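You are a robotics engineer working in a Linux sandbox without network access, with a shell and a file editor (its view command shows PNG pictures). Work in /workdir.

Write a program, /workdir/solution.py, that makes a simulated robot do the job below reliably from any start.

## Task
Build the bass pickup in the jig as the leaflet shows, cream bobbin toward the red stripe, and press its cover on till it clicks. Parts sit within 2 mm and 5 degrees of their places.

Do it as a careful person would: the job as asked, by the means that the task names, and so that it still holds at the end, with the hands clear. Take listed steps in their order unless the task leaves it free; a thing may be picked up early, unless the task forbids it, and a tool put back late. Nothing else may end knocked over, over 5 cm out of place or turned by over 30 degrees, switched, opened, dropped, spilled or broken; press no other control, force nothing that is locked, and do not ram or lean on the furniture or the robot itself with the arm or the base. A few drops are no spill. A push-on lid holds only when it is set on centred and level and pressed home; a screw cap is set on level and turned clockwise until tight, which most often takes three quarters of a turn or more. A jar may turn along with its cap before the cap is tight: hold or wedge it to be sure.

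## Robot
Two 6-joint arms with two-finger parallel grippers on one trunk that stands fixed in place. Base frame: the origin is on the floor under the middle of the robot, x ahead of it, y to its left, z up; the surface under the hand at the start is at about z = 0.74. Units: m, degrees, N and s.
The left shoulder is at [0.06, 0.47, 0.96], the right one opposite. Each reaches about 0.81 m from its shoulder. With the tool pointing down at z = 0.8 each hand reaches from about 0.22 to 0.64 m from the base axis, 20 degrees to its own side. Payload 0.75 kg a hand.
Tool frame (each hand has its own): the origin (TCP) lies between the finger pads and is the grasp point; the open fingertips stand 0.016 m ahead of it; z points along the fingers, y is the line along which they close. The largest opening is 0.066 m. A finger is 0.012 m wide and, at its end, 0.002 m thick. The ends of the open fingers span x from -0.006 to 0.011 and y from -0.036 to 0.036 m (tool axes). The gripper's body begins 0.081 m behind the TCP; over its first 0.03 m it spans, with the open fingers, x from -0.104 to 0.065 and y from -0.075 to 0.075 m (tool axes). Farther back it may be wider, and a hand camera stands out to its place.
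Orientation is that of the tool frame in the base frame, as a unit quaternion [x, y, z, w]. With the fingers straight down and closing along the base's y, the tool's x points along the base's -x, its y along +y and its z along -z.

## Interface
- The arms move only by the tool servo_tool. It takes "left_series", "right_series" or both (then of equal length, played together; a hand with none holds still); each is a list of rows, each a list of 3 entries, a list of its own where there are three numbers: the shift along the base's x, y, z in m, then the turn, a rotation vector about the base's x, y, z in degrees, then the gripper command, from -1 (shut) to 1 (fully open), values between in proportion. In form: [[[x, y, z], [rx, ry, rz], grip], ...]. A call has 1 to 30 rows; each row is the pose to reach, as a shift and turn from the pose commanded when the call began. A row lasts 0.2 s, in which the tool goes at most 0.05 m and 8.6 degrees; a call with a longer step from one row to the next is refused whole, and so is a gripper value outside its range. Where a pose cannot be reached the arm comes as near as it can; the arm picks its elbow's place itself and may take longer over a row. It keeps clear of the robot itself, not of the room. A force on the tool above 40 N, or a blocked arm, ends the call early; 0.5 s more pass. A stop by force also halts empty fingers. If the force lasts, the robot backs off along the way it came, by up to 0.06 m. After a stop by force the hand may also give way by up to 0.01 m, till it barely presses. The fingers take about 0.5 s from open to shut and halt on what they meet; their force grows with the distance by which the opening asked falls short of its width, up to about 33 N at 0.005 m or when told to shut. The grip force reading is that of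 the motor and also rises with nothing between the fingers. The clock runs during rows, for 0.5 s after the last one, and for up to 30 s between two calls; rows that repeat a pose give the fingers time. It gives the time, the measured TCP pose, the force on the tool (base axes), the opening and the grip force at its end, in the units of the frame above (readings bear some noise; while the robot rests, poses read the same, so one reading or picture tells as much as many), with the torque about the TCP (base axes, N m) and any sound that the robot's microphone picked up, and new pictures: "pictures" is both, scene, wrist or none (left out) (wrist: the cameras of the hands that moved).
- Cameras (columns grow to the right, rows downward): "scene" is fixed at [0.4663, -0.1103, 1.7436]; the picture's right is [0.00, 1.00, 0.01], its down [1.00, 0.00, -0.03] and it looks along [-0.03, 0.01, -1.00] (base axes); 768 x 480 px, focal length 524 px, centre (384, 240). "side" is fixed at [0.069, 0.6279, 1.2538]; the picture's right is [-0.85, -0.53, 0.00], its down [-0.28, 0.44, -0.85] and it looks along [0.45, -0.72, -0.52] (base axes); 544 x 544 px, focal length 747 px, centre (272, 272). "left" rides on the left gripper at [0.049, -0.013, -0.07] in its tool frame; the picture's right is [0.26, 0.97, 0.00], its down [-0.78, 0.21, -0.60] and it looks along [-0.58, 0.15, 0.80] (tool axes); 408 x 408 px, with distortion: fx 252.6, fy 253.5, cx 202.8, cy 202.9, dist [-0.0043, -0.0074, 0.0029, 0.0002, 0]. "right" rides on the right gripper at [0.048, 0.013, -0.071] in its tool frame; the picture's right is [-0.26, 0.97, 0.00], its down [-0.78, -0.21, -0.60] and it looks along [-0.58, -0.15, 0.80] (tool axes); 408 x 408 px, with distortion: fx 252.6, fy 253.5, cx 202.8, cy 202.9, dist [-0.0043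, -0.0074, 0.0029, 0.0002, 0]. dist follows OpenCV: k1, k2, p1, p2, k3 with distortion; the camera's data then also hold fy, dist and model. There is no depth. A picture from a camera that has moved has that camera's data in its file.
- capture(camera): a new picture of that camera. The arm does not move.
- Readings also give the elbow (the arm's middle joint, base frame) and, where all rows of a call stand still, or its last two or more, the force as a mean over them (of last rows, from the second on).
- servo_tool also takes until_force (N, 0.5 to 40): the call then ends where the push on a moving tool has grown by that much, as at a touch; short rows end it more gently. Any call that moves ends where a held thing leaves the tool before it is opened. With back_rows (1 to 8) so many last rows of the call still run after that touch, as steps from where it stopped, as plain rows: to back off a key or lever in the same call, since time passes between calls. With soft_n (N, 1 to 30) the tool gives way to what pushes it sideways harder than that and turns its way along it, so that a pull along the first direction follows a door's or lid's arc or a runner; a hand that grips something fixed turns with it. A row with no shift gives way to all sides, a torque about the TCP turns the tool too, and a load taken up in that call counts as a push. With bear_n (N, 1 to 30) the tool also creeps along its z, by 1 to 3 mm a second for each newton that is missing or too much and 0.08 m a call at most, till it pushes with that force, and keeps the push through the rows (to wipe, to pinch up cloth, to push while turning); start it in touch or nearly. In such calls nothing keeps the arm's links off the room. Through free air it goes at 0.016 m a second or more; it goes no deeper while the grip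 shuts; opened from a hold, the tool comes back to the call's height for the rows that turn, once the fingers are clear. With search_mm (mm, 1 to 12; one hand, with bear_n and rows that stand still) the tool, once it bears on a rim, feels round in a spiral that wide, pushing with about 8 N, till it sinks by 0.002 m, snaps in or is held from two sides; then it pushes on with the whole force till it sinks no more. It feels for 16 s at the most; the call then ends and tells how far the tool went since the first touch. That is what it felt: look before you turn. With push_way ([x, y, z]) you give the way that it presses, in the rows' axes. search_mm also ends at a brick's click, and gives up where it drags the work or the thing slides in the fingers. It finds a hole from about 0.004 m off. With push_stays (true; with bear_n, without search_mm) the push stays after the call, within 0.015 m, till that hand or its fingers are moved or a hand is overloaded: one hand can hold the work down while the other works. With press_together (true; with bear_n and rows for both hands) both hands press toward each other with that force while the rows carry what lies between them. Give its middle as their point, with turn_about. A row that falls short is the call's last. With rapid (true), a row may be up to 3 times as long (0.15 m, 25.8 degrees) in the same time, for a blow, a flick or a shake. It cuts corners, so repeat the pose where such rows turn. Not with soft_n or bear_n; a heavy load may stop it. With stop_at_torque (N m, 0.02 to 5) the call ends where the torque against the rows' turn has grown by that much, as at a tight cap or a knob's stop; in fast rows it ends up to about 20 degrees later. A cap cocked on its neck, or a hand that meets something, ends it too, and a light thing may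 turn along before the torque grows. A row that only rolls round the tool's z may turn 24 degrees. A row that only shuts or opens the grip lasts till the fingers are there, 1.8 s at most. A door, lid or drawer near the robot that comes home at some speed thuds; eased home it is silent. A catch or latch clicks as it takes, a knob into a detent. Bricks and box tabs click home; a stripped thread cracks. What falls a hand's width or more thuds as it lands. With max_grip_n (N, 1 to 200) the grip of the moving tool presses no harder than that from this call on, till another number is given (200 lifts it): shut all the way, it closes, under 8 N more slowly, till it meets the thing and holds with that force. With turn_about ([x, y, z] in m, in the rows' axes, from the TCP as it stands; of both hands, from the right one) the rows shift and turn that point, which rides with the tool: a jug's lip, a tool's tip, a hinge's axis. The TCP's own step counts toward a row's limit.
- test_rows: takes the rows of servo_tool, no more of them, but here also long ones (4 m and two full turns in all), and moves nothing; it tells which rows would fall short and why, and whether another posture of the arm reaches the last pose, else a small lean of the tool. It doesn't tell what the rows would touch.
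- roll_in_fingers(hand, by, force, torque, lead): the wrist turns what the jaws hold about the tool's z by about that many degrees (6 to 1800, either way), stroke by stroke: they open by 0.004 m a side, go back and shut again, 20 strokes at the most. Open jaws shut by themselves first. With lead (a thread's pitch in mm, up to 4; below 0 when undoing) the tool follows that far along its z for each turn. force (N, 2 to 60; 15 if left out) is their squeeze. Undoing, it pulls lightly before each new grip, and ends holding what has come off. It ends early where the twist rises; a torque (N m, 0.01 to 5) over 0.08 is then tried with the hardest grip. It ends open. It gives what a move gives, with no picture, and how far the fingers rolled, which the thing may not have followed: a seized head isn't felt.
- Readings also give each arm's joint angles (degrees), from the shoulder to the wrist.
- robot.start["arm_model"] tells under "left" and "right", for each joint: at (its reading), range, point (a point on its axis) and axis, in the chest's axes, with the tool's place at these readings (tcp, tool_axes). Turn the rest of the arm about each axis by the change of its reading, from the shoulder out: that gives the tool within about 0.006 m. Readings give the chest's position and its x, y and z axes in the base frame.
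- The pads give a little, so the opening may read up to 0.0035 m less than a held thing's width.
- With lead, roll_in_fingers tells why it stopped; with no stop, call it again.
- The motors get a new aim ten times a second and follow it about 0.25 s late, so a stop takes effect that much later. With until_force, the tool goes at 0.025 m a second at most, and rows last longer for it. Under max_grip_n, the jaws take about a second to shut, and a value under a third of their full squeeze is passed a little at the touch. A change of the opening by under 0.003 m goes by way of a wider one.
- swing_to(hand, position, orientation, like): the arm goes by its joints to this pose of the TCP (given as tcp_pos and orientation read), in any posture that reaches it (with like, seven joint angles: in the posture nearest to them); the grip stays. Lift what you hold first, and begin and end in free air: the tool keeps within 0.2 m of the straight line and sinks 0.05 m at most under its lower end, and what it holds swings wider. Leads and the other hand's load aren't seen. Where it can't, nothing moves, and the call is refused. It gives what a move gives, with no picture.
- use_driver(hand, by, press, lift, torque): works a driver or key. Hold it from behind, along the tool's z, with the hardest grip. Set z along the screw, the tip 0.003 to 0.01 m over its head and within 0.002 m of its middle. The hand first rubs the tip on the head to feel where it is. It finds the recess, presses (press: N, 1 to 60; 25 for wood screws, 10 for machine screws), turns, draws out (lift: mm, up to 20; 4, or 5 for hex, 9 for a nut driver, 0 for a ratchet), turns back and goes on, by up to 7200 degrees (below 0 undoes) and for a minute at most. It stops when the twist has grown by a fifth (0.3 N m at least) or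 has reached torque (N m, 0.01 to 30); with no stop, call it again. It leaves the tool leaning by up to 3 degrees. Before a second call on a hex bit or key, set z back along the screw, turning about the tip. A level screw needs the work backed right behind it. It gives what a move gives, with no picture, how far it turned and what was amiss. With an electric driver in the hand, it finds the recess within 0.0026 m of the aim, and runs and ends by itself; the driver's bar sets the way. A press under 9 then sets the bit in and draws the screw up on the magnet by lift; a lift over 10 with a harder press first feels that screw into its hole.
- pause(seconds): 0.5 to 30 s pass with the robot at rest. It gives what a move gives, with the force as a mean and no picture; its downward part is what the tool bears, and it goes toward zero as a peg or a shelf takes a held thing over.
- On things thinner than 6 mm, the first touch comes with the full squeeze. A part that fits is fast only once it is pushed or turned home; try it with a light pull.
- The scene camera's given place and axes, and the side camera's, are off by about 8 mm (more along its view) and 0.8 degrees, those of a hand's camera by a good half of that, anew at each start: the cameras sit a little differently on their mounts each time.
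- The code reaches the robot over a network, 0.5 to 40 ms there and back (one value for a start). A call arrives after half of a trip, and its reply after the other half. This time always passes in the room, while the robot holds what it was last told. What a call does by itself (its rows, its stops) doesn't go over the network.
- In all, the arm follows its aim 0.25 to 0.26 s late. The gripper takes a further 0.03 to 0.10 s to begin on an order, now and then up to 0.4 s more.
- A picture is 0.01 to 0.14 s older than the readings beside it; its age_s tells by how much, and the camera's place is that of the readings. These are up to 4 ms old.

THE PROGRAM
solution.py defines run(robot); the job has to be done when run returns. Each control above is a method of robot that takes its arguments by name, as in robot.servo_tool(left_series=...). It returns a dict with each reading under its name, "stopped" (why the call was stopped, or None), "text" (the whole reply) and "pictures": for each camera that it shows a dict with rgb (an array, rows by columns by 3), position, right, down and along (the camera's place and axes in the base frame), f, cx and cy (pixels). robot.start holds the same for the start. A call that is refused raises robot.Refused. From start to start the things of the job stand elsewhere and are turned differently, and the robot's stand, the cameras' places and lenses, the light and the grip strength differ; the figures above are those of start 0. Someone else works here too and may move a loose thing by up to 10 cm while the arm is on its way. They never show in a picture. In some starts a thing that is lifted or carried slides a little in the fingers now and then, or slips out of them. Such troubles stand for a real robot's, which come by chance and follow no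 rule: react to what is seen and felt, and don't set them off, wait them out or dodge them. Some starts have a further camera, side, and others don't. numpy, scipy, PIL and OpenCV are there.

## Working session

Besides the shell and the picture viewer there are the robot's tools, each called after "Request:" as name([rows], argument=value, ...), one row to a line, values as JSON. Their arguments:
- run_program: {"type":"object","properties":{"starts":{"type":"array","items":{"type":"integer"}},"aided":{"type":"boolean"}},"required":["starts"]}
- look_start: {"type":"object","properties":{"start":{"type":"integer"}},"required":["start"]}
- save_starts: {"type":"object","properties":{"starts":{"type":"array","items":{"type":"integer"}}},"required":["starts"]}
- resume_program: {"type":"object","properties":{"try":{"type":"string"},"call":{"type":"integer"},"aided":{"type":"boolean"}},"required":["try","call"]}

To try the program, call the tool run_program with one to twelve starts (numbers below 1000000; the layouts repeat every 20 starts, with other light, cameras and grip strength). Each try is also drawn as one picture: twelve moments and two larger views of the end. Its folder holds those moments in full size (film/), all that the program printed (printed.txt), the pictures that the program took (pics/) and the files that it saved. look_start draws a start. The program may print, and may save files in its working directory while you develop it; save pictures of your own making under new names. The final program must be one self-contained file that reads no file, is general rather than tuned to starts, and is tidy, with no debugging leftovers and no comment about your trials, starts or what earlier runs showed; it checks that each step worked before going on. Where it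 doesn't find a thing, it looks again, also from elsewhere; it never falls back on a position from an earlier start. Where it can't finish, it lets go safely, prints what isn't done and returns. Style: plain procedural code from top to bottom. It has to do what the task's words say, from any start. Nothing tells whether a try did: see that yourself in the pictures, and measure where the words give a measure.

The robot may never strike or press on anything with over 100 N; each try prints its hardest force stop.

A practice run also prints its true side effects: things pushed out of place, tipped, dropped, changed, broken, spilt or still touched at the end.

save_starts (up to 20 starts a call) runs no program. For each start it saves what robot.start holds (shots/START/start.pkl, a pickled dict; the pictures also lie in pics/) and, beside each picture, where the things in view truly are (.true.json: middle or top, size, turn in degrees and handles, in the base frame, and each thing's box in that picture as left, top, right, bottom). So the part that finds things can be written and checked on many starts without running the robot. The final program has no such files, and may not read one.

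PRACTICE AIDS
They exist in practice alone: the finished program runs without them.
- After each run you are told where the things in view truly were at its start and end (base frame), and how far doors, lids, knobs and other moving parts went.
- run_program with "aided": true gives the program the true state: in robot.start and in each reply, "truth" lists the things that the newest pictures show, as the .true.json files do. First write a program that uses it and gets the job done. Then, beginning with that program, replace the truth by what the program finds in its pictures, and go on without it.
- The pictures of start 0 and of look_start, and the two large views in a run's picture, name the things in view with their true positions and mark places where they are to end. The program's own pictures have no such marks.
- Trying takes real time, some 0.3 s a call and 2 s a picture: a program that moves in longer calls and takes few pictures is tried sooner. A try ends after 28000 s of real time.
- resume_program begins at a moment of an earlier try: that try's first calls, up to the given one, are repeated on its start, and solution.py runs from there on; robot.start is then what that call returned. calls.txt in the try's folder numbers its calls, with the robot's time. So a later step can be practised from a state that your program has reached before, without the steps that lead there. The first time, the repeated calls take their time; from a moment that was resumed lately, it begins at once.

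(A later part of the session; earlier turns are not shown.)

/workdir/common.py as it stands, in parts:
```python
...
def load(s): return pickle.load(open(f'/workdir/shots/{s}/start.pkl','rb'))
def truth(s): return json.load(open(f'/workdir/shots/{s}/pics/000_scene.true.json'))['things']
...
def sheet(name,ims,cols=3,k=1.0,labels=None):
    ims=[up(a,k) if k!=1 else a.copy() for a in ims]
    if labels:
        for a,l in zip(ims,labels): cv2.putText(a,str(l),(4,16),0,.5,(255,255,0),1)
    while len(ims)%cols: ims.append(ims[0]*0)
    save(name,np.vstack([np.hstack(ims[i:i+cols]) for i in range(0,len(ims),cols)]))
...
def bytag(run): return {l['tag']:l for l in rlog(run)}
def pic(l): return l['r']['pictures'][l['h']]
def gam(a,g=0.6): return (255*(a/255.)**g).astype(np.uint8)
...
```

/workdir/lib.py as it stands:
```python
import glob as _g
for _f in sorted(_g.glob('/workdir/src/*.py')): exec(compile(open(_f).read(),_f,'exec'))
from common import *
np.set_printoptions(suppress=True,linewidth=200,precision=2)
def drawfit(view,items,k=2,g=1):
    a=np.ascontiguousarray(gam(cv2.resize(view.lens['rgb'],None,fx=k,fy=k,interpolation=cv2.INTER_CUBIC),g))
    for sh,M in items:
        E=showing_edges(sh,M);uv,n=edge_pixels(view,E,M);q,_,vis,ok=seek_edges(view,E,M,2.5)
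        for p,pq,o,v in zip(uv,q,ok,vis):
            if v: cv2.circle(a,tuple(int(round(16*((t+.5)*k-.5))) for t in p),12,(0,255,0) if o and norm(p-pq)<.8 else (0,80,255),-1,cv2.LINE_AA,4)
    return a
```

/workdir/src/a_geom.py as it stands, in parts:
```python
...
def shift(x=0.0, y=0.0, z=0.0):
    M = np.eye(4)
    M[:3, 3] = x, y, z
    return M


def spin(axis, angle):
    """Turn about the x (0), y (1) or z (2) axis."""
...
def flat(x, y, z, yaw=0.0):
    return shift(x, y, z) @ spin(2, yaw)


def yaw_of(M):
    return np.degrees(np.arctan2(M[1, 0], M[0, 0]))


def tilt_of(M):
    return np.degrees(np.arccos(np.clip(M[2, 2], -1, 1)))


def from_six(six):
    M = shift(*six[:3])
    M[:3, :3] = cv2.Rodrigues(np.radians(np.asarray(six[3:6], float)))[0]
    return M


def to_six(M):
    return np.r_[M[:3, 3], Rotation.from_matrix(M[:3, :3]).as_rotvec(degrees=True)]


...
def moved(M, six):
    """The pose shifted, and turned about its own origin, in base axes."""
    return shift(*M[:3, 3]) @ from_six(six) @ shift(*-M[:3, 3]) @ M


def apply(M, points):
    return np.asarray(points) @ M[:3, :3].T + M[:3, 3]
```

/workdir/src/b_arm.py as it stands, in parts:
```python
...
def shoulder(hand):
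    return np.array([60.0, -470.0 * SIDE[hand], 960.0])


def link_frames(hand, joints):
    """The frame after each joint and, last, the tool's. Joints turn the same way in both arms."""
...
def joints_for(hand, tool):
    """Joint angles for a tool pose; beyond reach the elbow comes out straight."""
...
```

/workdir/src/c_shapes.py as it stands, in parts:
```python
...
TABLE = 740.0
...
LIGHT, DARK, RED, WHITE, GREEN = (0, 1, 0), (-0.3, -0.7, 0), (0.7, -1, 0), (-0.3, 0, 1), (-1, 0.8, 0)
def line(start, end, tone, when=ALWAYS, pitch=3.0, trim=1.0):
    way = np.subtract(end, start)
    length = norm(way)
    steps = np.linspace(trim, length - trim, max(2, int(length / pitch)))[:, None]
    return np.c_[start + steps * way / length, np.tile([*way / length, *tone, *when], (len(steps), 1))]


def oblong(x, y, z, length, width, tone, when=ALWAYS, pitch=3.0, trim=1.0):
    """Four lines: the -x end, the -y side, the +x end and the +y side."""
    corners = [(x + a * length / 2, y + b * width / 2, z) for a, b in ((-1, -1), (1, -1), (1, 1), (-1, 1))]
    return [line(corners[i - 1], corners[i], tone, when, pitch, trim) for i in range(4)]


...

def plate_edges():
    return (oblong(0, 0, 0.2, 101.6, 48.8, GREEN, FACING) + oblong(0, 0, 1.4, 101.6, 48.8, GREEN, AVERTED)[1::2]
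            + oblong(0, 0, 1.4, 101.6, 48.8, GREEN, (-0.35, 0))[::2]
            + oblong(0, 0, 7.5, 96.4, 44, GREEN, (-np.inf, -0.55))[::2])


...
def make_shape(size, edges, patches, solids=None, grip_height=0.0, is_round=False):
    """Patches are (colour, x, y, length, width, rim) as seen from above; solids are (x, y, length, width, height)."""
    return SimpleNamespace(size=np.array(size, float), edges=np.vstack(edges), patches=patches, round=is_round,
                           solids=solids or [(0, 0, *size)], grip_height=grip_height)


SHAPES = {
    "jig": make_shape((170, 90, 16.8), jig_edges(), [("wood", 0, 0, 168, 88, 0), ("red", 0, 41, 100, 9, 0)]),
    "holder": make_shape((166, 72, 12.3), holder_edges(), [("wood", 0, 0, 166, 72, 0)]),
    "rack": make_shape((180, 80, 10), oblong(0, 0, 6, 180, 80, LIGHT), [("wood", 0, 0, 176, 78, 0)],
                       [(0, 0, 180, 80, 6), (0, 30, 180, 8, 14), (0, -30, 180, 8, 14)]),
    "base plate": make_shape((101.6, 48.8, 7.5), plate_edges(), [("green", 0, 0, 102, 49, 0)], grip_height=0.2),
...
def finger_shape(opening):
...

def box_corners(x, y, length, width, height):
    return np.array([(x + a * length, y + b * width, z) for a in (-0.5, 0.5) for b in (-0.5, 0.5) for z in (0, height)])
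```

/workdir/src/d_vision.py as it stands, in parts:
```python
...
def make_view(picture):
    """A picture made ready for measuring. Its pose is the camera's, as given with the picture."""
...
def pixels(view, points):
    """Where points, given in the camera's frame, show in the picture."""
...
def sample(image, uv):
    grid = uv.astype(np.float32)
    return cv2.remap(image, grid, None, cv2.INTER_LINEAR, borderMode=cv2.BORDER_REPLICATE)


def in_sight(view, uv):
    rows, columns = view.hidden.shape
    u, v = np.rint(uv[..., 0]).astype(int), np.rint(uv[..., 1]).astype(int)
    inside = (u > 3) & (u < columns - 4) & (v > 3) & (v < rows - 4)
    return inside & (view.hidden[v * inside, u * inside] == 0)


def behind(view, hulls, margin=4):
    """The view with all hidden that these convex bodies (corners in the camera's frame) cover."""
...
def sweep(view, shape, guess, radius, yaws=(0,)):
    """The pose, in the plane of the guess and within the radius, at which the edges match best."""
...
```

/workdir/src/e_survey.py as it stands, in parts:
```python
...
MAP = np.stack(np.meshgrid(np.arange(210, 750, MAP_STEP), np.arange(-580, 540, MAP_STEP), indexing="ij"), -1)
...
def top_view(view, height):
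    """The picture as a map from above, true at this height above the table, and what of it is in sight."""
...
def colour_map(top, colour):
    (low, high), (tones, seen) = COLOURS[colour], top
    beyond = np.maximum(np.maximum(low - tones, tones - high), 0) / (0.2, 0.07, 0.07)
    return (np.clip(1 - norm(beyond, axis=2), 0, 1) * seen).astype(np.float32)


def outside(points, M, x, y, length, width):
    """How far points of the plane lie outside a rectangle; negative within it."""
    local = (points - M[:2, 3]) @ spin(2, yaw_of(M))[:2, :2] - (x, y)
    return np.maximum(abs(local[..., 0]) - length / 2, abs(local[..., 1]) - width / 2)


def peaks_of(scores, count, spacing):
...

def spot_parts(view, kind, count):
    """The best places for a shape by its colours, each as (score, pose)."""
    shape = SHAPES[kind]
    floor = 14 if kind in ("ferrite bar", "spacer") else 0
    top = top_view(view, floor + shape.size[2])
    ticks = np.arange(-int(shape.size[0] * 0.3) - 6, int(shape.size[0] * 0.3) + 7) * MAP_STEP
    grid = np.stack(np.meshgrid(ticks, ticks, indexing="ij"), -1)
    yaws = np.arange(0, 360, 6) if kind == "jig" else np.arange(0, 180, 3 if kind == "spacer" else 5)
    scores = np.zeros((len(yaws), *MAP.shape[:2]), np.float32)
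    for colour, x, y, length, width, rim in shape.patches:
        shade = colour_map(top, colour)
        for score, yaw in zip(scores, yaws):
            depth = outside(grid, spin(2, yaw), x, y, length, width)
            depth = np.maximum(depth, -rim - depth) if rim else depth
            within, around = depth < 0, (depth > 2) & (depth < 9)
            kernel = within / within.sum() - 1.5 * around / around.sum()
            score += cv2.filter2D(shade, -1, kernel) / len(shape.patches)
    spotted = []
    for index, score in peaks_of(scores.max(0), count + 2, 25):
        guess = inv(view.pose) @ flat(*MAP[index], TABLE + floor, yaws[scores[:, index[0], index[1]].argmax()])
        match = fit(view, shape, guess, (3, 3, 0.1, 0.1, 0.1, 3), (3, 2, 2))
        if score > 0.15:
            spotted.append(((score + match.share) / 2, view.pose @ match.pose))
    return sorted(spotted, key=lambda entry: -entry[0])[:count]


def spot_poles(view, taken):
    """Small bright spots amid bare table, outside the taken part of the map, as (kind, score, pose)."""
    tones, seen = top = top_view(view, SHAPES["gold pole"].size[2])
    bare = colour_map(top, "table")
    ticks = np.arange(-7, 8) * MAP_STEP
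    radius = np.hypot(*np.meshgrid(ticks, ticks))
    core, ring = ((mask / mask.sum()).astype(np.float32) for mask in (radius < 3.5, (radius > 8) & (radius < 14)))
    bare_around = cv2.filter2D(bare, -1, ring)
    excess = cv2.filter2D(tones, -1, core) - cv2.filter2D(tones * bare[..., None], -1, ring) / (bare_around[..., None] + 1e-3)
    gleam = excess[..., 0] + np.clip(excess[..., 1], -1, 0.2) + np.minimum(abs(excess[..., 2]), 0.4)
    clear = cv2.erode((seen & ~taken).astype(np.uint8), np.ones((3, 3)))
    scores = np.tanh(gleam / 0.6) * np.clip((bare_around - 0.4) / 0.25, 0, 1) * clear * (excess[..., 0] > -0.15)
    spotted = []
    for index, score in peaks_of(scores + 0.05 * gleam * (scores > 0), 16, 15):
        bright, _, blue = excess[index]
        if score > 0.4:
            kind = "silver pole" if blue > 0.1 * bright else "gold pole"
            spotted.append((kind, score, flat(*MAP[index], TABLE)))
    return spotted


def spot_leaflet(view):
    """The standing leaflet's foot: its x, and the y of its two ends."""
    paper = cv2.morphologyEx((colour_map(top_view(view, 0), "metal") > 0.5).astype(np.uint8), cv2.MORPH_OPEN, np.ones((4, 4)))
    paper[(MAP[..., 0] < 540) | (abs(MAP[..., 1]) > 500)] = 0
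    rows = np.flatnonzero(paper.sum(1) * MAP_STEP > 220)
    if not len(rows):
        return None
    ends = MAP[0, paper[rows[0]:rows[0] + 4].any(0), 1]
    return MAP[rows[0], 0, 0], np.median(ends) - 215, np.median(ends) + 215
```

View /workdir/v/a.png

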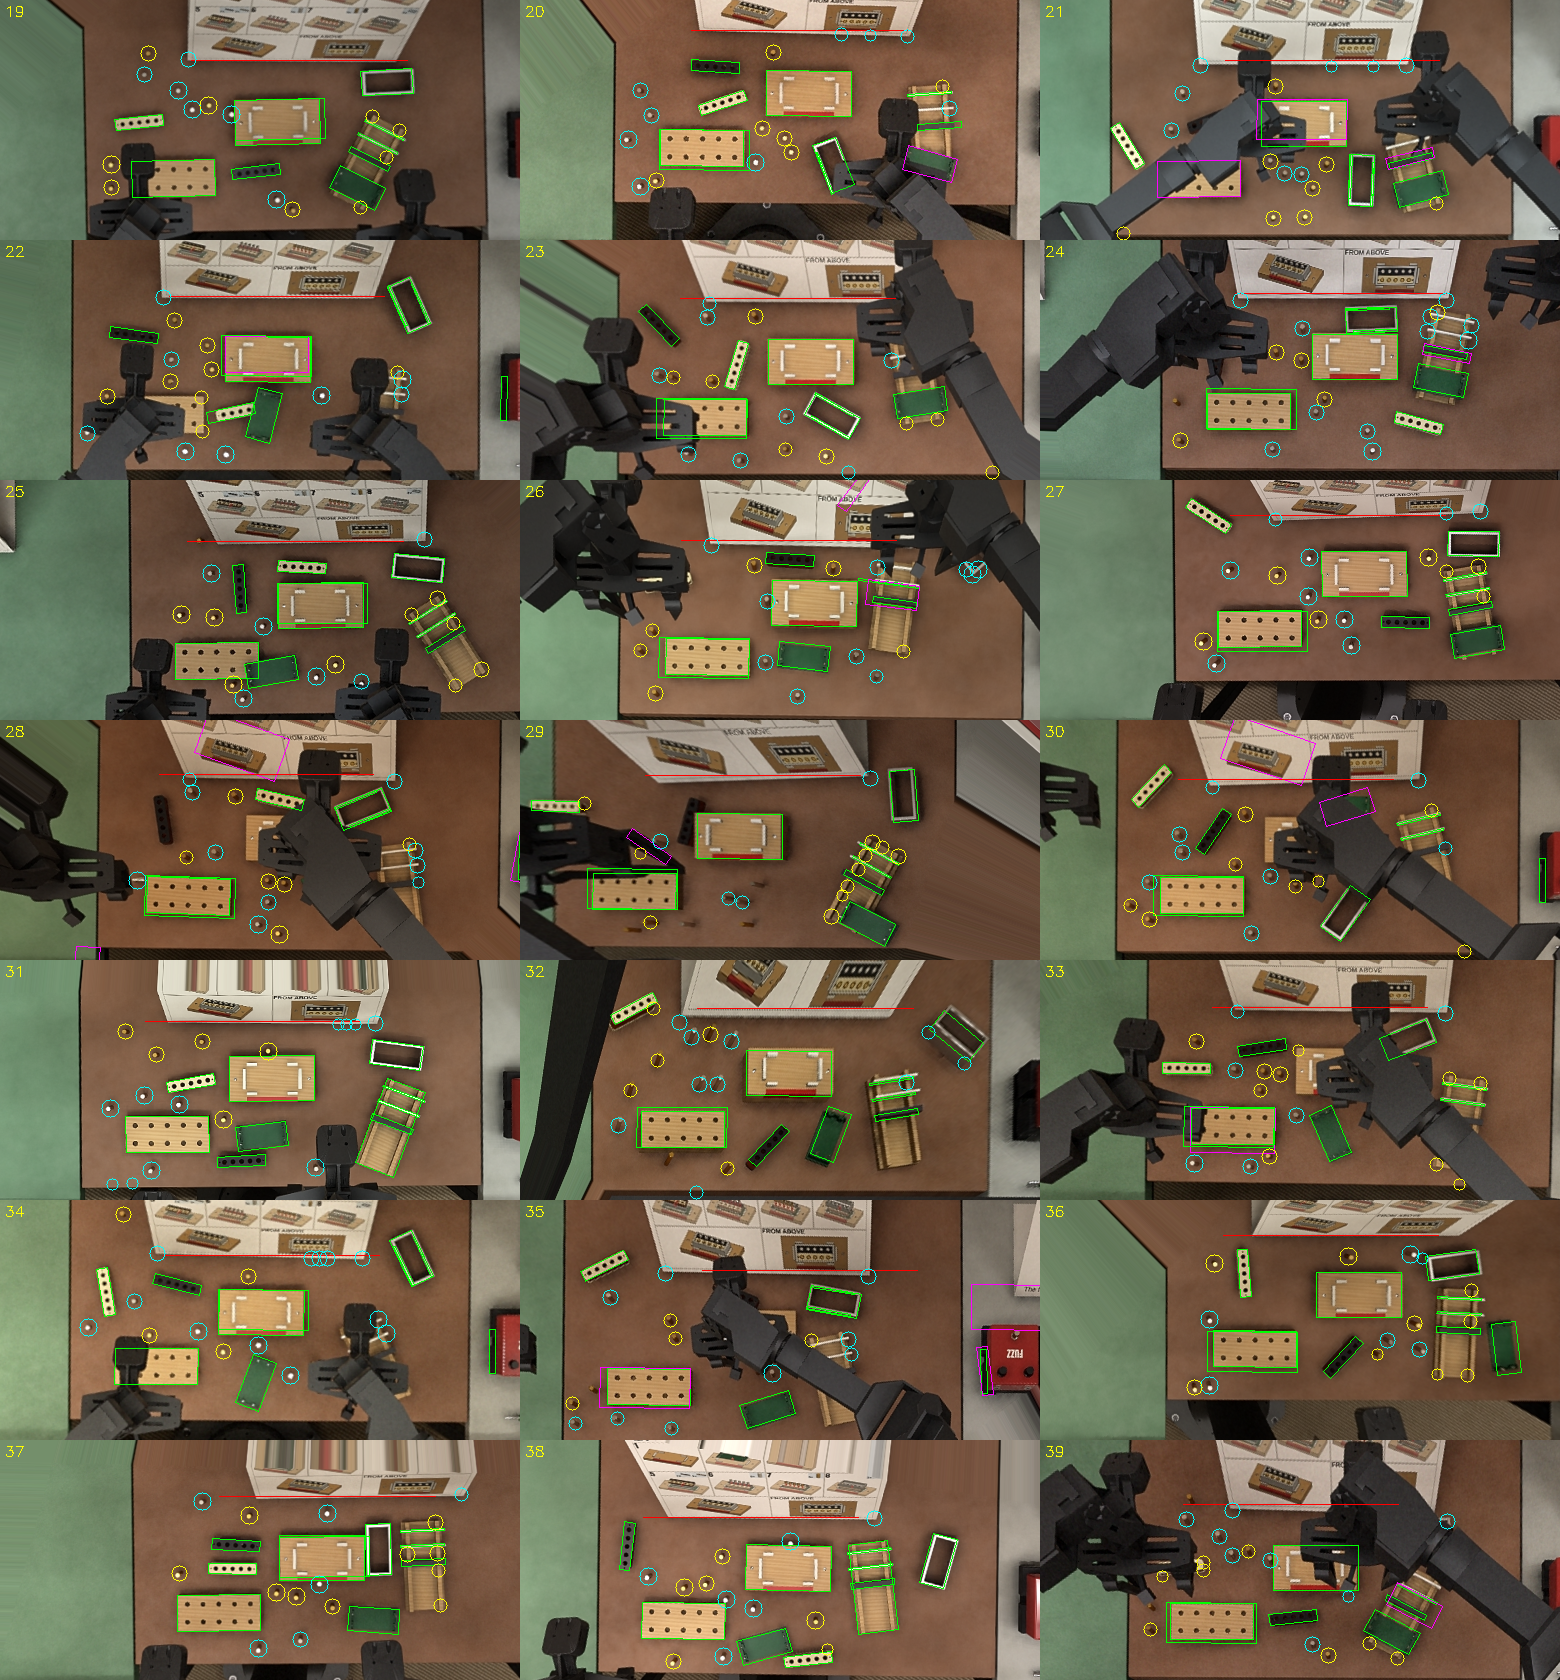

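```bash
cd /workdir && rm -f v/a.png && python - <<'E'
import re
s=open('src/c_shapes.py').read()
s=s.replace('''    "rack": make_shape((180, 80, 10), oblong(0, 0, 6, 180, 80, LIGHT), [("wood", 0, 0, 176, 78, 0)],''','''    "rack": make_shape((180, 80, 10), rack_edges(), [("wood", 0, 0, 178, 78, 0)],''')
s=s.replace('''def plate_edges():''','''def rack_edges():
    return oblong(0, 0, 6, 180, 80, LIGHT) + oblong(0, 30, 14, 180, 8, LIGHT) + oblong(0, -30, 14, 180, 8, LIGHT)


def plate_edges():''')
s=s.replace('''def box_corners(''','''def finger_hulls(opening):
    """Corners, in the tool's frame, of the four convex bodies that make up the fingers."""
    blade = [(8.5, 0, 16), (8.5, 2, 16), (-1.4, 0, 16), (-1.4, 2, 16), (21, 6, -45), (21, 28.5, -45),
             (-36, 9.5, -78), (-36, 42, -78)]
    root = [(x, y, z) for x, z in ((24, -43), (31.5, -50), (35, -64), (-20, -64)) for y in (6.5, 36)]
    return [(np.array(body) + (0, opening / 2, 0)) * (1, side, 1) for body in (blade, root) for side in (1, -1)]


def box_corners(''')
open('src/c_shapes.py','w').write(s)
s=open('src/e_survey.py').read()
s=s[:s.index('def spot_leaflet')]+'''def largest_patch(mask):
    _, labels, stats, _ = cv2.connectedComponentsWithStats(cv2.morphologyEx(mask.astype(np.uint8), cv2.MORPH_OPEN, np.ones((5, 5))))
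    return MAP[labels == 1 + stats[1:, cv2.CC_STAT_AREA].argmax()] if len(stats) > 1 else MAP[:0, 0]


def spot_surroundings(view):
    """The map's cells where parts can lie, the table's sides, and the standing leaflet's foot (x, both ends' y)."""
    top = top_view(view, 0)
    table = largest_patch((colour_map(top, "table") > 0.7) & (MAP[..., 0] > 290))
    sides = min(table[:, 1].min(), -450), max(table[:, 1].max(), 300)
    paper = largest_patch((colour_map(top, "metal") > 0.5) & (MAP[..., 0] > 560) & (abs(MAP[..., 1] + 50) < 380))
    foot = np.percentile(paper[:, 0], 3) - 3 if len(paper) > 500 else MAP[-1, 0, 0]
    ends = paper[paper[:, 0] < foot + 16, 1] if len(paper) > 500 else np.array(sides)
    leaflet = foot, ends.min() - 5, ends.max() + 5
    x, y = MAP[..., 0], MAP[..., 1]
    ground = (x > 240) & (y > sides[0]) & (y < 480) & ~((x > foot - 6) & (y > leaflet[1]) & (y < leaflet[2]))
    return ground, sides, leaflet


'''
s=s.replace('''def spot_parts(view, kind, count):
    """The best places for a shape by its colours, each as (score, pose)."""''','''def spot_parts(view, kind, free):
    """The best places for a shape, by its colours and edges, in the free part of the map, as (score, pose)."""''')
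s=s.replace("peaks_of(scores.max(0), count + 2, 25)","peaks_of(scores.max(0) * free, 3, 22)").replace("    return sorted(spotted, key=lambda entry: -entry[0])[:count]","    return spotted")
s=s.replace("score += cv2.filter2D(shade, -1, kernel)","score += cv2.filter2D(shade, -1, kernel.astype(np.float32))")
s=s.replace('''def spot_poles(view, taken):
    """Small bright spots amid bare table, outside the taken part of the map, as (kind, score, pose)."""''','''def spot_poles(view, kind, free):
    """Small bright spots of this metal amid bare table, in the free part of the map, as (score, pose)."""''')
s=s.replace("(seen & ~taken)","(seen & free)").replace('''        if score > 0.4:
            kind = "silver pole" if blue > 0.1 * bright else "gold pole"
            spotted.append((kind, score, flat(*MAP[index], TABLE)))''','''        if (blue > 0.1 * bright) == (kind == "silver pole"):
            spotted.append((score, flat(*MAP[index], TABLE)))''')
open('src/e_survey.py','w').write(s)
E
cat > src/f_motion.py <<'E'
# ---------------------------------------------------------------- moving the arms

cell = SimpleNamespace()

DOWN = spin(1, 180)
TIP = np.array([3.5, 0.0, 15.9])
WIDE = 66.0
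TRAVEL_HEIGHT = TABLE + 85

# A joint rests while its command leads it by REST_LEAD, give or take its SLACK.
REST_LEAD = np.array([0.0, -1.15, -0.4, 0.0, 0.0, 0.0])
SLACK = np.array([0.14, 1.15, 0.55, 0.16, 0.29, 0.22])


class Trouble(Exception):
    """A step went wrong."""


def make_arm(hand):
    mount = {"right": (48.0, 12.8, -70.7, -25.63, -33.39, 100.81), "left": (48.0, -12.7, -71.6, -31.12, -23.96, 72.44)}
    return SimpleNamespace(hand=hand, mount=from_six(mount[hand]), offsets=np.zeros(6), base=np.zeros(3),
                           bias=np.zeros(6), opening=WIDE, command=None, in_step=False, parked=False,
                           held=None, hold=None)


def true_pose(arm, joints):
    return shift(*arm.base) @ link_frames(arm.hand, joints + arm.offsets)[-1]


def read_joints(arm, tool):
    """What the joints read when the tool truly is at this pose."""
    return joints_for(arm.hand, shift(*-arm.base) @ tool) - arm.offsets


def tip_of(tool):
    return apply(tool, TIP)


def note_reply(reply):
    cell.reply = reply
    for arm in cell.arms.values():
        read = shift(*np.array(reply[arm.hand + "_tcp_pos"]) * 1000)
        read[:3, :3] = Rotation.from_quat(reply[arm.hand + "_orientation"]).as_matrix()
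        arm.joints = joints_for(arm.hand, read)
        arm.tool = true_pose(arm, arm.joints)
        arm.width = reply[arm.hand + "_width"] * 1000
    dbg_reply(reply)  #DBG


def lose_step(arm):
    """The robot's own command is no longer known: take it to be where the arm would rest."""
    arm.command, arm.in_step = link_frames(arm.hand, arm.joints + REST_LEAD)[-1], False


def play(arm, poses, **options):
    """Commands these poses (as the motors count), with rows between where a step is too long."""
    rows = [arm.command]
    for pose in poses:
        last, way = rows[-1], gap(pose, rows[-1])
        count = int(max(norm(way[:3]) / 48, norm(way[3:]) / 8.3)) + 1
        rows += [moved(last, way * (i + 1) / count) for i in range(count)]
    for first in range(1, len(rows), 20):
        ways = [gap(row, arm.command) for row in rows[first:first + 20]]
        series = [[(way[:3] / 1000).tolist(), way[3:].tolist(), float(arm.opening / 33 - 1)] for way in ways]
        arm.command = rows[first:first + 20][-1]
        note_reply(cell.robot.servo_tool(**{arm.hand + "_series": series}, **options))
        if cell.reply["stopped"] or "out of reach" in cell.reply["text"]:
            lose_step(arm)
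            raise Trouble(f"the {arm.hand} arm stopped: {cell.reply['stopped'] or 'out of reach'}")


def set_opening(arm, opening, **options):
    arm.opening = min(opening, WIDE)
    play(arm, [arm.command], **options)


def regain_step(arm):
    """An absolute move, in free air, after which the robot's command is known again."""
    try:
        note_reply(cell.robot.swing_to(hand=arm.hand, position=(arm.command[:3, 3] / 1000).tolist(),
                                       orientation=Rotation.from_matrix(arm.command[:3, :3]).as_quat().tolist(),
                                       like=list(cell.reply[arm.hand + "_joint angles"])))
        arm.in_step = True
    except cell.robot.Refused:
        arm.in_step = False
        dbg_print("swing refused")  #DBG


def glide(arm, stops, pace=40.0):
    """Goes through true tool poses without feedback, each joint led by its slack."""
    poses, joints, height = [], arm.joints, tip_of(arm.tool)[2]
    arm.bias *= 0.5
    for stop in stops:
        way = read_joints(arm, stop) - joints
        span = gap(stop, true_pose(arm, joints))
        count = int(max(norm(span[:3]) / pace, norm(span[3:]) / 7, abs(way).max() / 9)) + 1
        lead = REST_LEAD + arm.bias + SLACK * np.clip(way / 0.2, -1, 1)
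        for share in np.arange(1, count + 1) / count:
            between = joints + share * way
            dip = height + share * (tip_of(stop)[2] - height) - tip_of(true_pose(arm, between))[2]
            poses.append(shift(z=max(dip, 0)) @ link_frames(arm.hand, between + lead)[-1])
        joints, height = joints + way, tip_of(stop)[2]
    play(arm, poses)


def raised(tool, height=TRAVEL_HEIGHT):
    return shift(z=max(height - tip_of(tool)[2], 0)) @ tool


def travel(arm, goal):
    """Up, across and down to a pose, with the other arm out of the way."""
    for other in cell.arms.values():
        if other is not arm:
            park(other)
    arm.parked = False
    cross(arm, goal)


def cross(arm, goal):
    stops = [raised(arm.tool)] if tip_of(arm.tool)[2] < TRAVEL_HEIGHT - 10 else []
    if not arm.in_step:
        glide(arm, stops)
        regain_step(arm)
        stops = []
    if tip_of(goal)[2] < TRAVEL_HEIGHT - 10:
        stops.append(raised(goal))
    glide(arm, stops + [goal])


def park(arm):
    if not arm.parked:
        side = SIDE[arm.hand]
        cross(arm, flat(255, -400 * side, TABLE + 240, 0) @ DOWN)
        arm.parked = True


def tip_slopes(arm):
    """How the fingertips shift and turn for a degree of each joint."""
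    frames = link_frames(arm.hand, arm.joints + arm.offsets)
    axes = [frame[:3, axis] for frame, axis in zip(frames, JOINT_AXES)]
    return np.array([np.r_[np.radians(np.cross(axis, tip_of(frames[-1]) - frame[:3, 3])), axis]
                     for frame, axis in zip(frames, axes)]).T


def tip_error(arm, goal):
    return gap(goal @ shift(*TIP), arm.tool @ shift(*TIP))


def steer(arm, goal, push=0.6):
    """One step of feedback toward a true tool pose. The shoulder bears down by push degrees at most.

    The shoulder and elbow stick too much for small corrections, so the other joints make those.
    """
    step = read_joints(arm, goal) - arm.joints
    step[1] = min(step[1], max(push, 1.0))
    active = np.array([True, not -0.1 < step[1] < 0.02, abs(step[2]) > 0.25, True, True, True])
    if abs(step).max() < 2:
        weights = np.array([1, 1, 0.3, 0.5, 0.5, 0.7])
        slopes, error = tip_slopes(arm) * weights[:, None] * active, tip_error(arm, goal) * weights
        step = np.linalg.solve(slopes.T @ slopes + 0.01 * np.eye(6), slopes.T @ error)
    lead = REST_LEAD + arm.bias + SLACK * np.clip(step / 0.08, -1, 1) + step
    lead[1] = min(lead[1] + 0.45 * (not active[1]), push + max(arm.sank, 0))
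    before = arm.joints
    play(arm, [link_frames(arm.hand, before + lead)[-1]])
    arm.sank = arm.joints[1] - before[1]
    arm.bias = np.clip(arm.bias + 0.6 * np.clip(before + step - arm.joints, -0.3, 0.3), -1.0, 1.0)
    dbg_steer(arm, goal, step, lead, before)  #DBG
    return tip_error(arm, goal)


def sideways(error, half_length):
    return np.hypot(norm(error[:2]), np.radians(error[5]) * half_length)


def settle(arm, goal, within, half_length=10.0, tries=10):
    """Steers in free air till the fingertips, and the ends of what they hold, are this near."""
    error = tip_error(arm, goal)
    for _ in range(tries):
        if sideways(error, half_length) < within and abs(error[2]) < max(2 * within, 0.8) and norm(error[3:5]) < 1 + within:
            return True
        error = steer(arm, goal, push=3.0)
    return False


E
sed -i 's/bias=np.zeros(6), opening=WIDE/bias=np.zeros(6), sank=0.0, opening=WIDE/; /step\[1\] = min(step\[1\], max(push, 1.0))/d' src/f_motion.py
cat > src/g_look.py <<'E'
# ---------------------------------------------------------------- looking and calibrating

COUNTS = {"jig": 1, "holder": 1, "cover": 1, "base plate": 1, "rack": 1, "cream bobbin": 1, "spacer": 2,
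          "ferrite bar": 1, "black bobbin": 1, "silver pole": 5, "gold pole": 5}


def things_of(kind):
    return [thing for thing in cell.things if thing.kind == kind]


def hull_of(thing):
    return apply(thing.pose, box_corners(0, 0, *thing.shape.size))


def hand_view(arm):
    note_reply(cell.robot.capture(camera=arm.hand))
    view = make_view(cell.reply["pictures"][arm.hand])
    view.pose, view.joints = arm.tool @ arm.mount, arm.joints
    return behind(view, [apply(inv(arm.mount), hull) for hull in finger_hulls(arm.width)])


def scene_view():
    for arm in cell.arms.values():
        park(arm)
    note_reply(cell.robot.capture(camera="scene"))
    view = make_view(cell.reply["pictures"]["scene"])
    view.pose = cell.scene_error @ view.given
    return view


def strain(hand, tool):
    """How awkward a tool pose is for an arm; infinite where it can't be reached."""
    joints = joints_for(hand, tool) - cell.arms[hand].offsets
    if (joints < JOINT_LOW).any() or (joints > JOINT_HIGH).any():
        return np.inf
    return max(50 - joints[2], 0) ** 2 / 150 + max(30 - joints[4], 0) ** 2 / 100


def vantages(arm, point, distance):
    """Reachable tool poses from which the hand's camera looks at a point, the steepest first."""
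    poses = []
    for lean in (35, 20, 5):
        for yaw in range(-120, 121, 20):
            tool = spin(2, yaw) @ spin(1, lean) @ DOWN
            tool = shift(*point - apply(tool @ arm.mount, (0, -0.2 * distance, distance))) @ tool
            if strain(arm.hand, tool) < 2 and tip_of(tool)[2] > TRAVEL_HEIGHT and leaflet_room(tool) > 30:
                poses.append(tool)
    return poses


def survey(views):
    """Finds anew, in these views, all the things that aren't fixed, built in or held."""
    cell.things = [thing for thing in cell.things if thing.state != "loose"]
    for kind, count in COUNTS.items():
        shape, free = SHAPES[kind], cell.ground.copy()
        for thing in cell.things:
            if thing.state != "held" and (shape.round or thing.kind != "rack"):
                free &= outside(MAP, thing.pose, 0, 0, *thing.shape.size[:2]) > 3
        missing = count - len(things_of(kind))
        spot = spot_poles if shape.round else spot_parts
        spotted = [entry for view in views for entry in spot(view, kind, free)] if missing else []
        for score, pose in sorted(spotted, key=lambda entry: -entry[0]):
            alone = all(outside(pose[:2, 3], thing.pose, 0, 0, *shape.size[:2]) > 9 for thing in things_of(kind))
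            if score > 0.45 and alone and len(things_of(kind)) < count:
                cell.things.append(SimpleNamespace(kind=kind, shape=shape, pose=pose, state="loose", score=score))
    dbg_survey(views)  #DBG


def overviews():
    views = []
    for arm in cell.arms.values():
        for x, y in ((500, 280), (520, 50), (350, 40), (350, 260)):
            poses = vantages(arm, np.array([x, -y * SIDE[arm.hand], TABLE]), 290)
            if poses:
                travel(arm, min(poses, key=lambda tool: tilt_of(tool @ arm.mount @ DOWN) + norm(gap(tool, arm.tool)[3:]) / 8))
                views.append(hand_view(arm))
    return views


def look_around(kinds):
    """Surveys with the scene camera, and with the hands' too unless all of these kinds are plain to see."""
    views = [scene_view()]
    survey(views)
    if any(sum(thing.score > 0.55 for thing in things_of(kind)) < COUNTS[kind] for kind in kinds):
        survey(views + overviews())


def find_fingers(arm, view):
    """Sets the camera's place on the hand by the open fingers' outline."""
    view, fingers = SimpleNamespace(**{**vars(view), "hidden": 0 * view.hidden}), finger_shape(arm.opening)
    guesses = [sweep(view, fingers, inv(arm.mount) @ shift(z=z), 12) for z in (-8, -4, 0, 4, 8)]
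    match = max((fit(view, fingers, guess, (6, 6, 6, 0.6, 0.6, 0.6), (10, 6, 4, 2.5)) for guess in guesses),
                key=lambda match: match.found)
    dbg_fit("fingers", view, [(fingers, match.pose)], match)  #DBG
    if match.share > 0.6:
        arm.mount = inv(match.pose)
    return match.share > 0.6


def solve_calibration(sightings, marks):
    """Fits both arms' joint offsets, and the marks' places, to all that the hands' cameras saw of the marks."""
    arms = list(cell.arms.values())
    doubt = np.r_[([1.5, 1.5, 1.5, 3, 3, 3, 1, 1, 1.5]) * len(arms), [15, 15, 1] * len(marks)]

    def misses(values):
        for arm, own in zip(arms, values[:18].reshape(2, 9)):
            arm.offsets, arm.base = own[:6], own[6:]
        for mark, (x, y, yaw) in zip(marks, values[18:].reshape(-1, 3)):
            mark.pose = mark.first_pose @ flat(x, y, 0, yaw)
        return np.concatenate([values / doubt] + [
            root @ to_six(inv(true_pose(arm, joints) @ arm.mount @ seen) @ mark.pose)
            for arm, joints, mark, seen, root in sightings])

    misses(least_squares(misses, np.zeros(len(doubt)), loss="soft_l1", f_scale=2.0, x_scale=doubt).x)
    for arm in arms:
        arm.tool = true_pose(arm, arm.joints)


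def calibrate(scene):
    """Each hand looks at the jig and the holder from several sides; the scene camera is set right by them too."""
    marks, sightings = things_of("jig") + things_of("holder"), []
    for mark in marks:
        mark.first_pose, mark.state = flat(*mark.pose[:2, 3], TABLE, yaw_of(mark.pose)), "fixed"
    for arm in cell.arms.values():
        near = sorted(marks, key=lambda mark: norm(mark.pose[:3, 3] - shoulder(arm.hand)))
        used, mounts = [], []
        for mark in [near[0]] * 4 + [near[-1]] * 2:
            poses = vantages(arm, mark.pose[:3, 3], 205) or vantages(arm, mark.pose[:3, 3], 280)
            if not poses:
                continue
            spread = [min([norm(joints_for(arm.hand, tool) - joints) for joints in used] + [75])
                      - 0.15 * norm(joints_for(arm.hand, tool) - arm.joints) for tool in poses]
            travel(arm, poses[np.argmax(spread)])
            used.append(arm.joints)
            view = hand_view(arm)
            if find_fingers(arm, view):
                mounts.append(to_six(arm.mount))
                arm.mount = from_six(np.median(mounts, 0))
            view = behind(view, [apply(inv(arm.mount), hull) for hull in finger_hulls(arm.width)])
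            guess = inv(arm.tool @ arm.mount) @ mark.pose
            guesses = (sweep(view, mark.shape, guess @ shift(z=z), 45, range(-9, 10, 3)) for z in (0, -10, 10))
            for guess in guesses:
                match = fit(view, mark.shape, guess, (20, 20, 20, 6, 6, 6), (12, 8, 5, 3, 2.5))
                dbg_fit("cal", view, [(mark.shape, match.pose)], match)  #DBG
                if match.share > 0.65 and match.found > 70:
                    spread = inv(match.weight) + np.diag(np.square([0.3, 0.3, 0.3, 0.08, 0.08, 0.08]))
                    sightings.append((arm, view.joints, mark, match.pose, np.linalg.cholesky(inv(spread)).T))
                    solve_calibration(sightings, marks)
                    break
        if not mounts or sum(sighting[0] is arm for sighting in sightings) < 3:
            raise Trouble(f"the {arm.hand} hand's camera couldn't be calibrated")
    guess = inv(scene.given) @ marks[0].first_pose
    match = fit(scene, joined(marks, marks[0].pose), guess, (8, 8, 8, 0.8, 0.8, 1), (4, 3, 2))
    cell.scene_error = marks[0].pose @ inv(scene.given @ match.pose)
    dbg_cal(sightings, marks, match)  #DBG


def joined(things, frame, view=None):
    """One shape of all these things' edges, in a frame; with a view, less what each later thing hides."""
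    edges = []
    for i, thing in enumerate(things):
        own, M = thing.shape.edges, inv(frame) @ thing.pose
        if view is not None:
            rest = behind(view, [apply(inv(view.pose), hull_of(later)) for later in things[i + 1:]], 1)
            own = own[in_sight(rest, pixels(view, apply(inv(view.pose) @ thing.pose, own[:, :3])))]
        if not thing.shape.round:
            edges.append(np.c_[apply(M, own[:, :3]), own[:, 3:6] @ M[:3, :3].T, own[:, 6:]])
    return make_shape((0, 0, 0), edges, [])


E
cat > src/h_plan.py <<'E'
# ---------------------------------------------------------------- choosing grasps

BODY = np.array([(x, y, z) for x in np.linspace(-108, 70, 10) for y in np.linspace(-78, 78, 9) for z in (-76, -130)]
                + [(x, y, z) for x, z in ((68, -55), (82, -75)) for y in (-38, -19, 0, 19, 38)])


def finger_points(opening):
    return np.array([(3.5 + across * (5 + 0.28 * back) - 0.08 * back, side * (opening / 2 + y), 15.9 - back)
                     for back in (0, 3, 6, 10, 15, 20, 27, 35, 45, 60) for across in (-1, -0.5, 0, 0.5, 1)
                     for y in (0.1 * back, 2 + 0.43 * back) for side in (1, -1)])


def leaflet_room(tool):
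    x, y, z = apply(tool, np.vstack([BODY, TIP])).T
    foot, low, high = cell.leaflet
    return np.maximum.reduce([0.58 * (z - TABLE) - 0.81 * (x - foot), low - y, y - high]).min()


E
cat > t19.py <<'E'
from lib import *
import lib,sys,time
from multiprocessing import Pool
cv2.setNumThreads(1)
lib.dbg_survey=lambda v:0
def one(s):
    v=make_view(load(s)['pictures']['scene']);T=truth(s)
    a=sample(v.lens['rgb'],pixels(v,apply(inv(v.pose),np.dstack([MAP,MAP[...,0]*0+752])))).copy();px=lambda P:np.rint((np.array(P)[...,:2]-MAP[0,0])/2)[...,::-1].astype(np.int32)
    cell.things=[];cell.ground,sides,lf=spot_surroundings(v);survey([v])
    cv2.line(a,tuple(px([lf[0],lf[1]])),tuple(px([lf[0],lf[2]])),(255,0,0))
    for t in cell.things:
        if t.shape.round: cv2.circle(a,tuple(px(t.pose[:2,3])),int(4+t.score*5),(255,255,0) if t.kind[0]=='g' else (0,255,255))
        else: cv2.polylines(a,[px(hull_of(t)[[0,2,6,4]])],True,(0,255,0) if t.score>.55 else (255,0,255))
    return a[::-1,::-1].copy()[15:-15,20:-20]
if __name__=='__main__':
    ss=eval(sys.argv[1]);R=Pool(2).map(one,ss);sheet('a',R,3,1,list(ss))
    B=bytag(4);X=from_six((48.0, 12.8, -70.7, -25.63, -33.39, 100.81))@from_six([-3.74,.6,2.34,-.85,-.07,-.74]);ims=[]
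    for t in('g1','g0','g-0.35','g-0.7'):
        v=behind(make_view(pic(B[t])),[apply(inv(X),h) for h in finger_hulls(33*(B[t]['g']+1))]);a=gam(v.lens['rgb'],.5);a[cv2.morphologyEx(v.hidden,cv2.MORPH_GRADIENT,np.ones((2,2)))>0]=(0,255,0);ims.append(a)
    sheet('b',ims,4,.9)
E
time python t19.py '[2,3,7,8,9,13,14,16,24,25,27,31,32,36,37]'
```

```text
real	0m42.033s
user	1m14.561s
sys	0m0.839s
```

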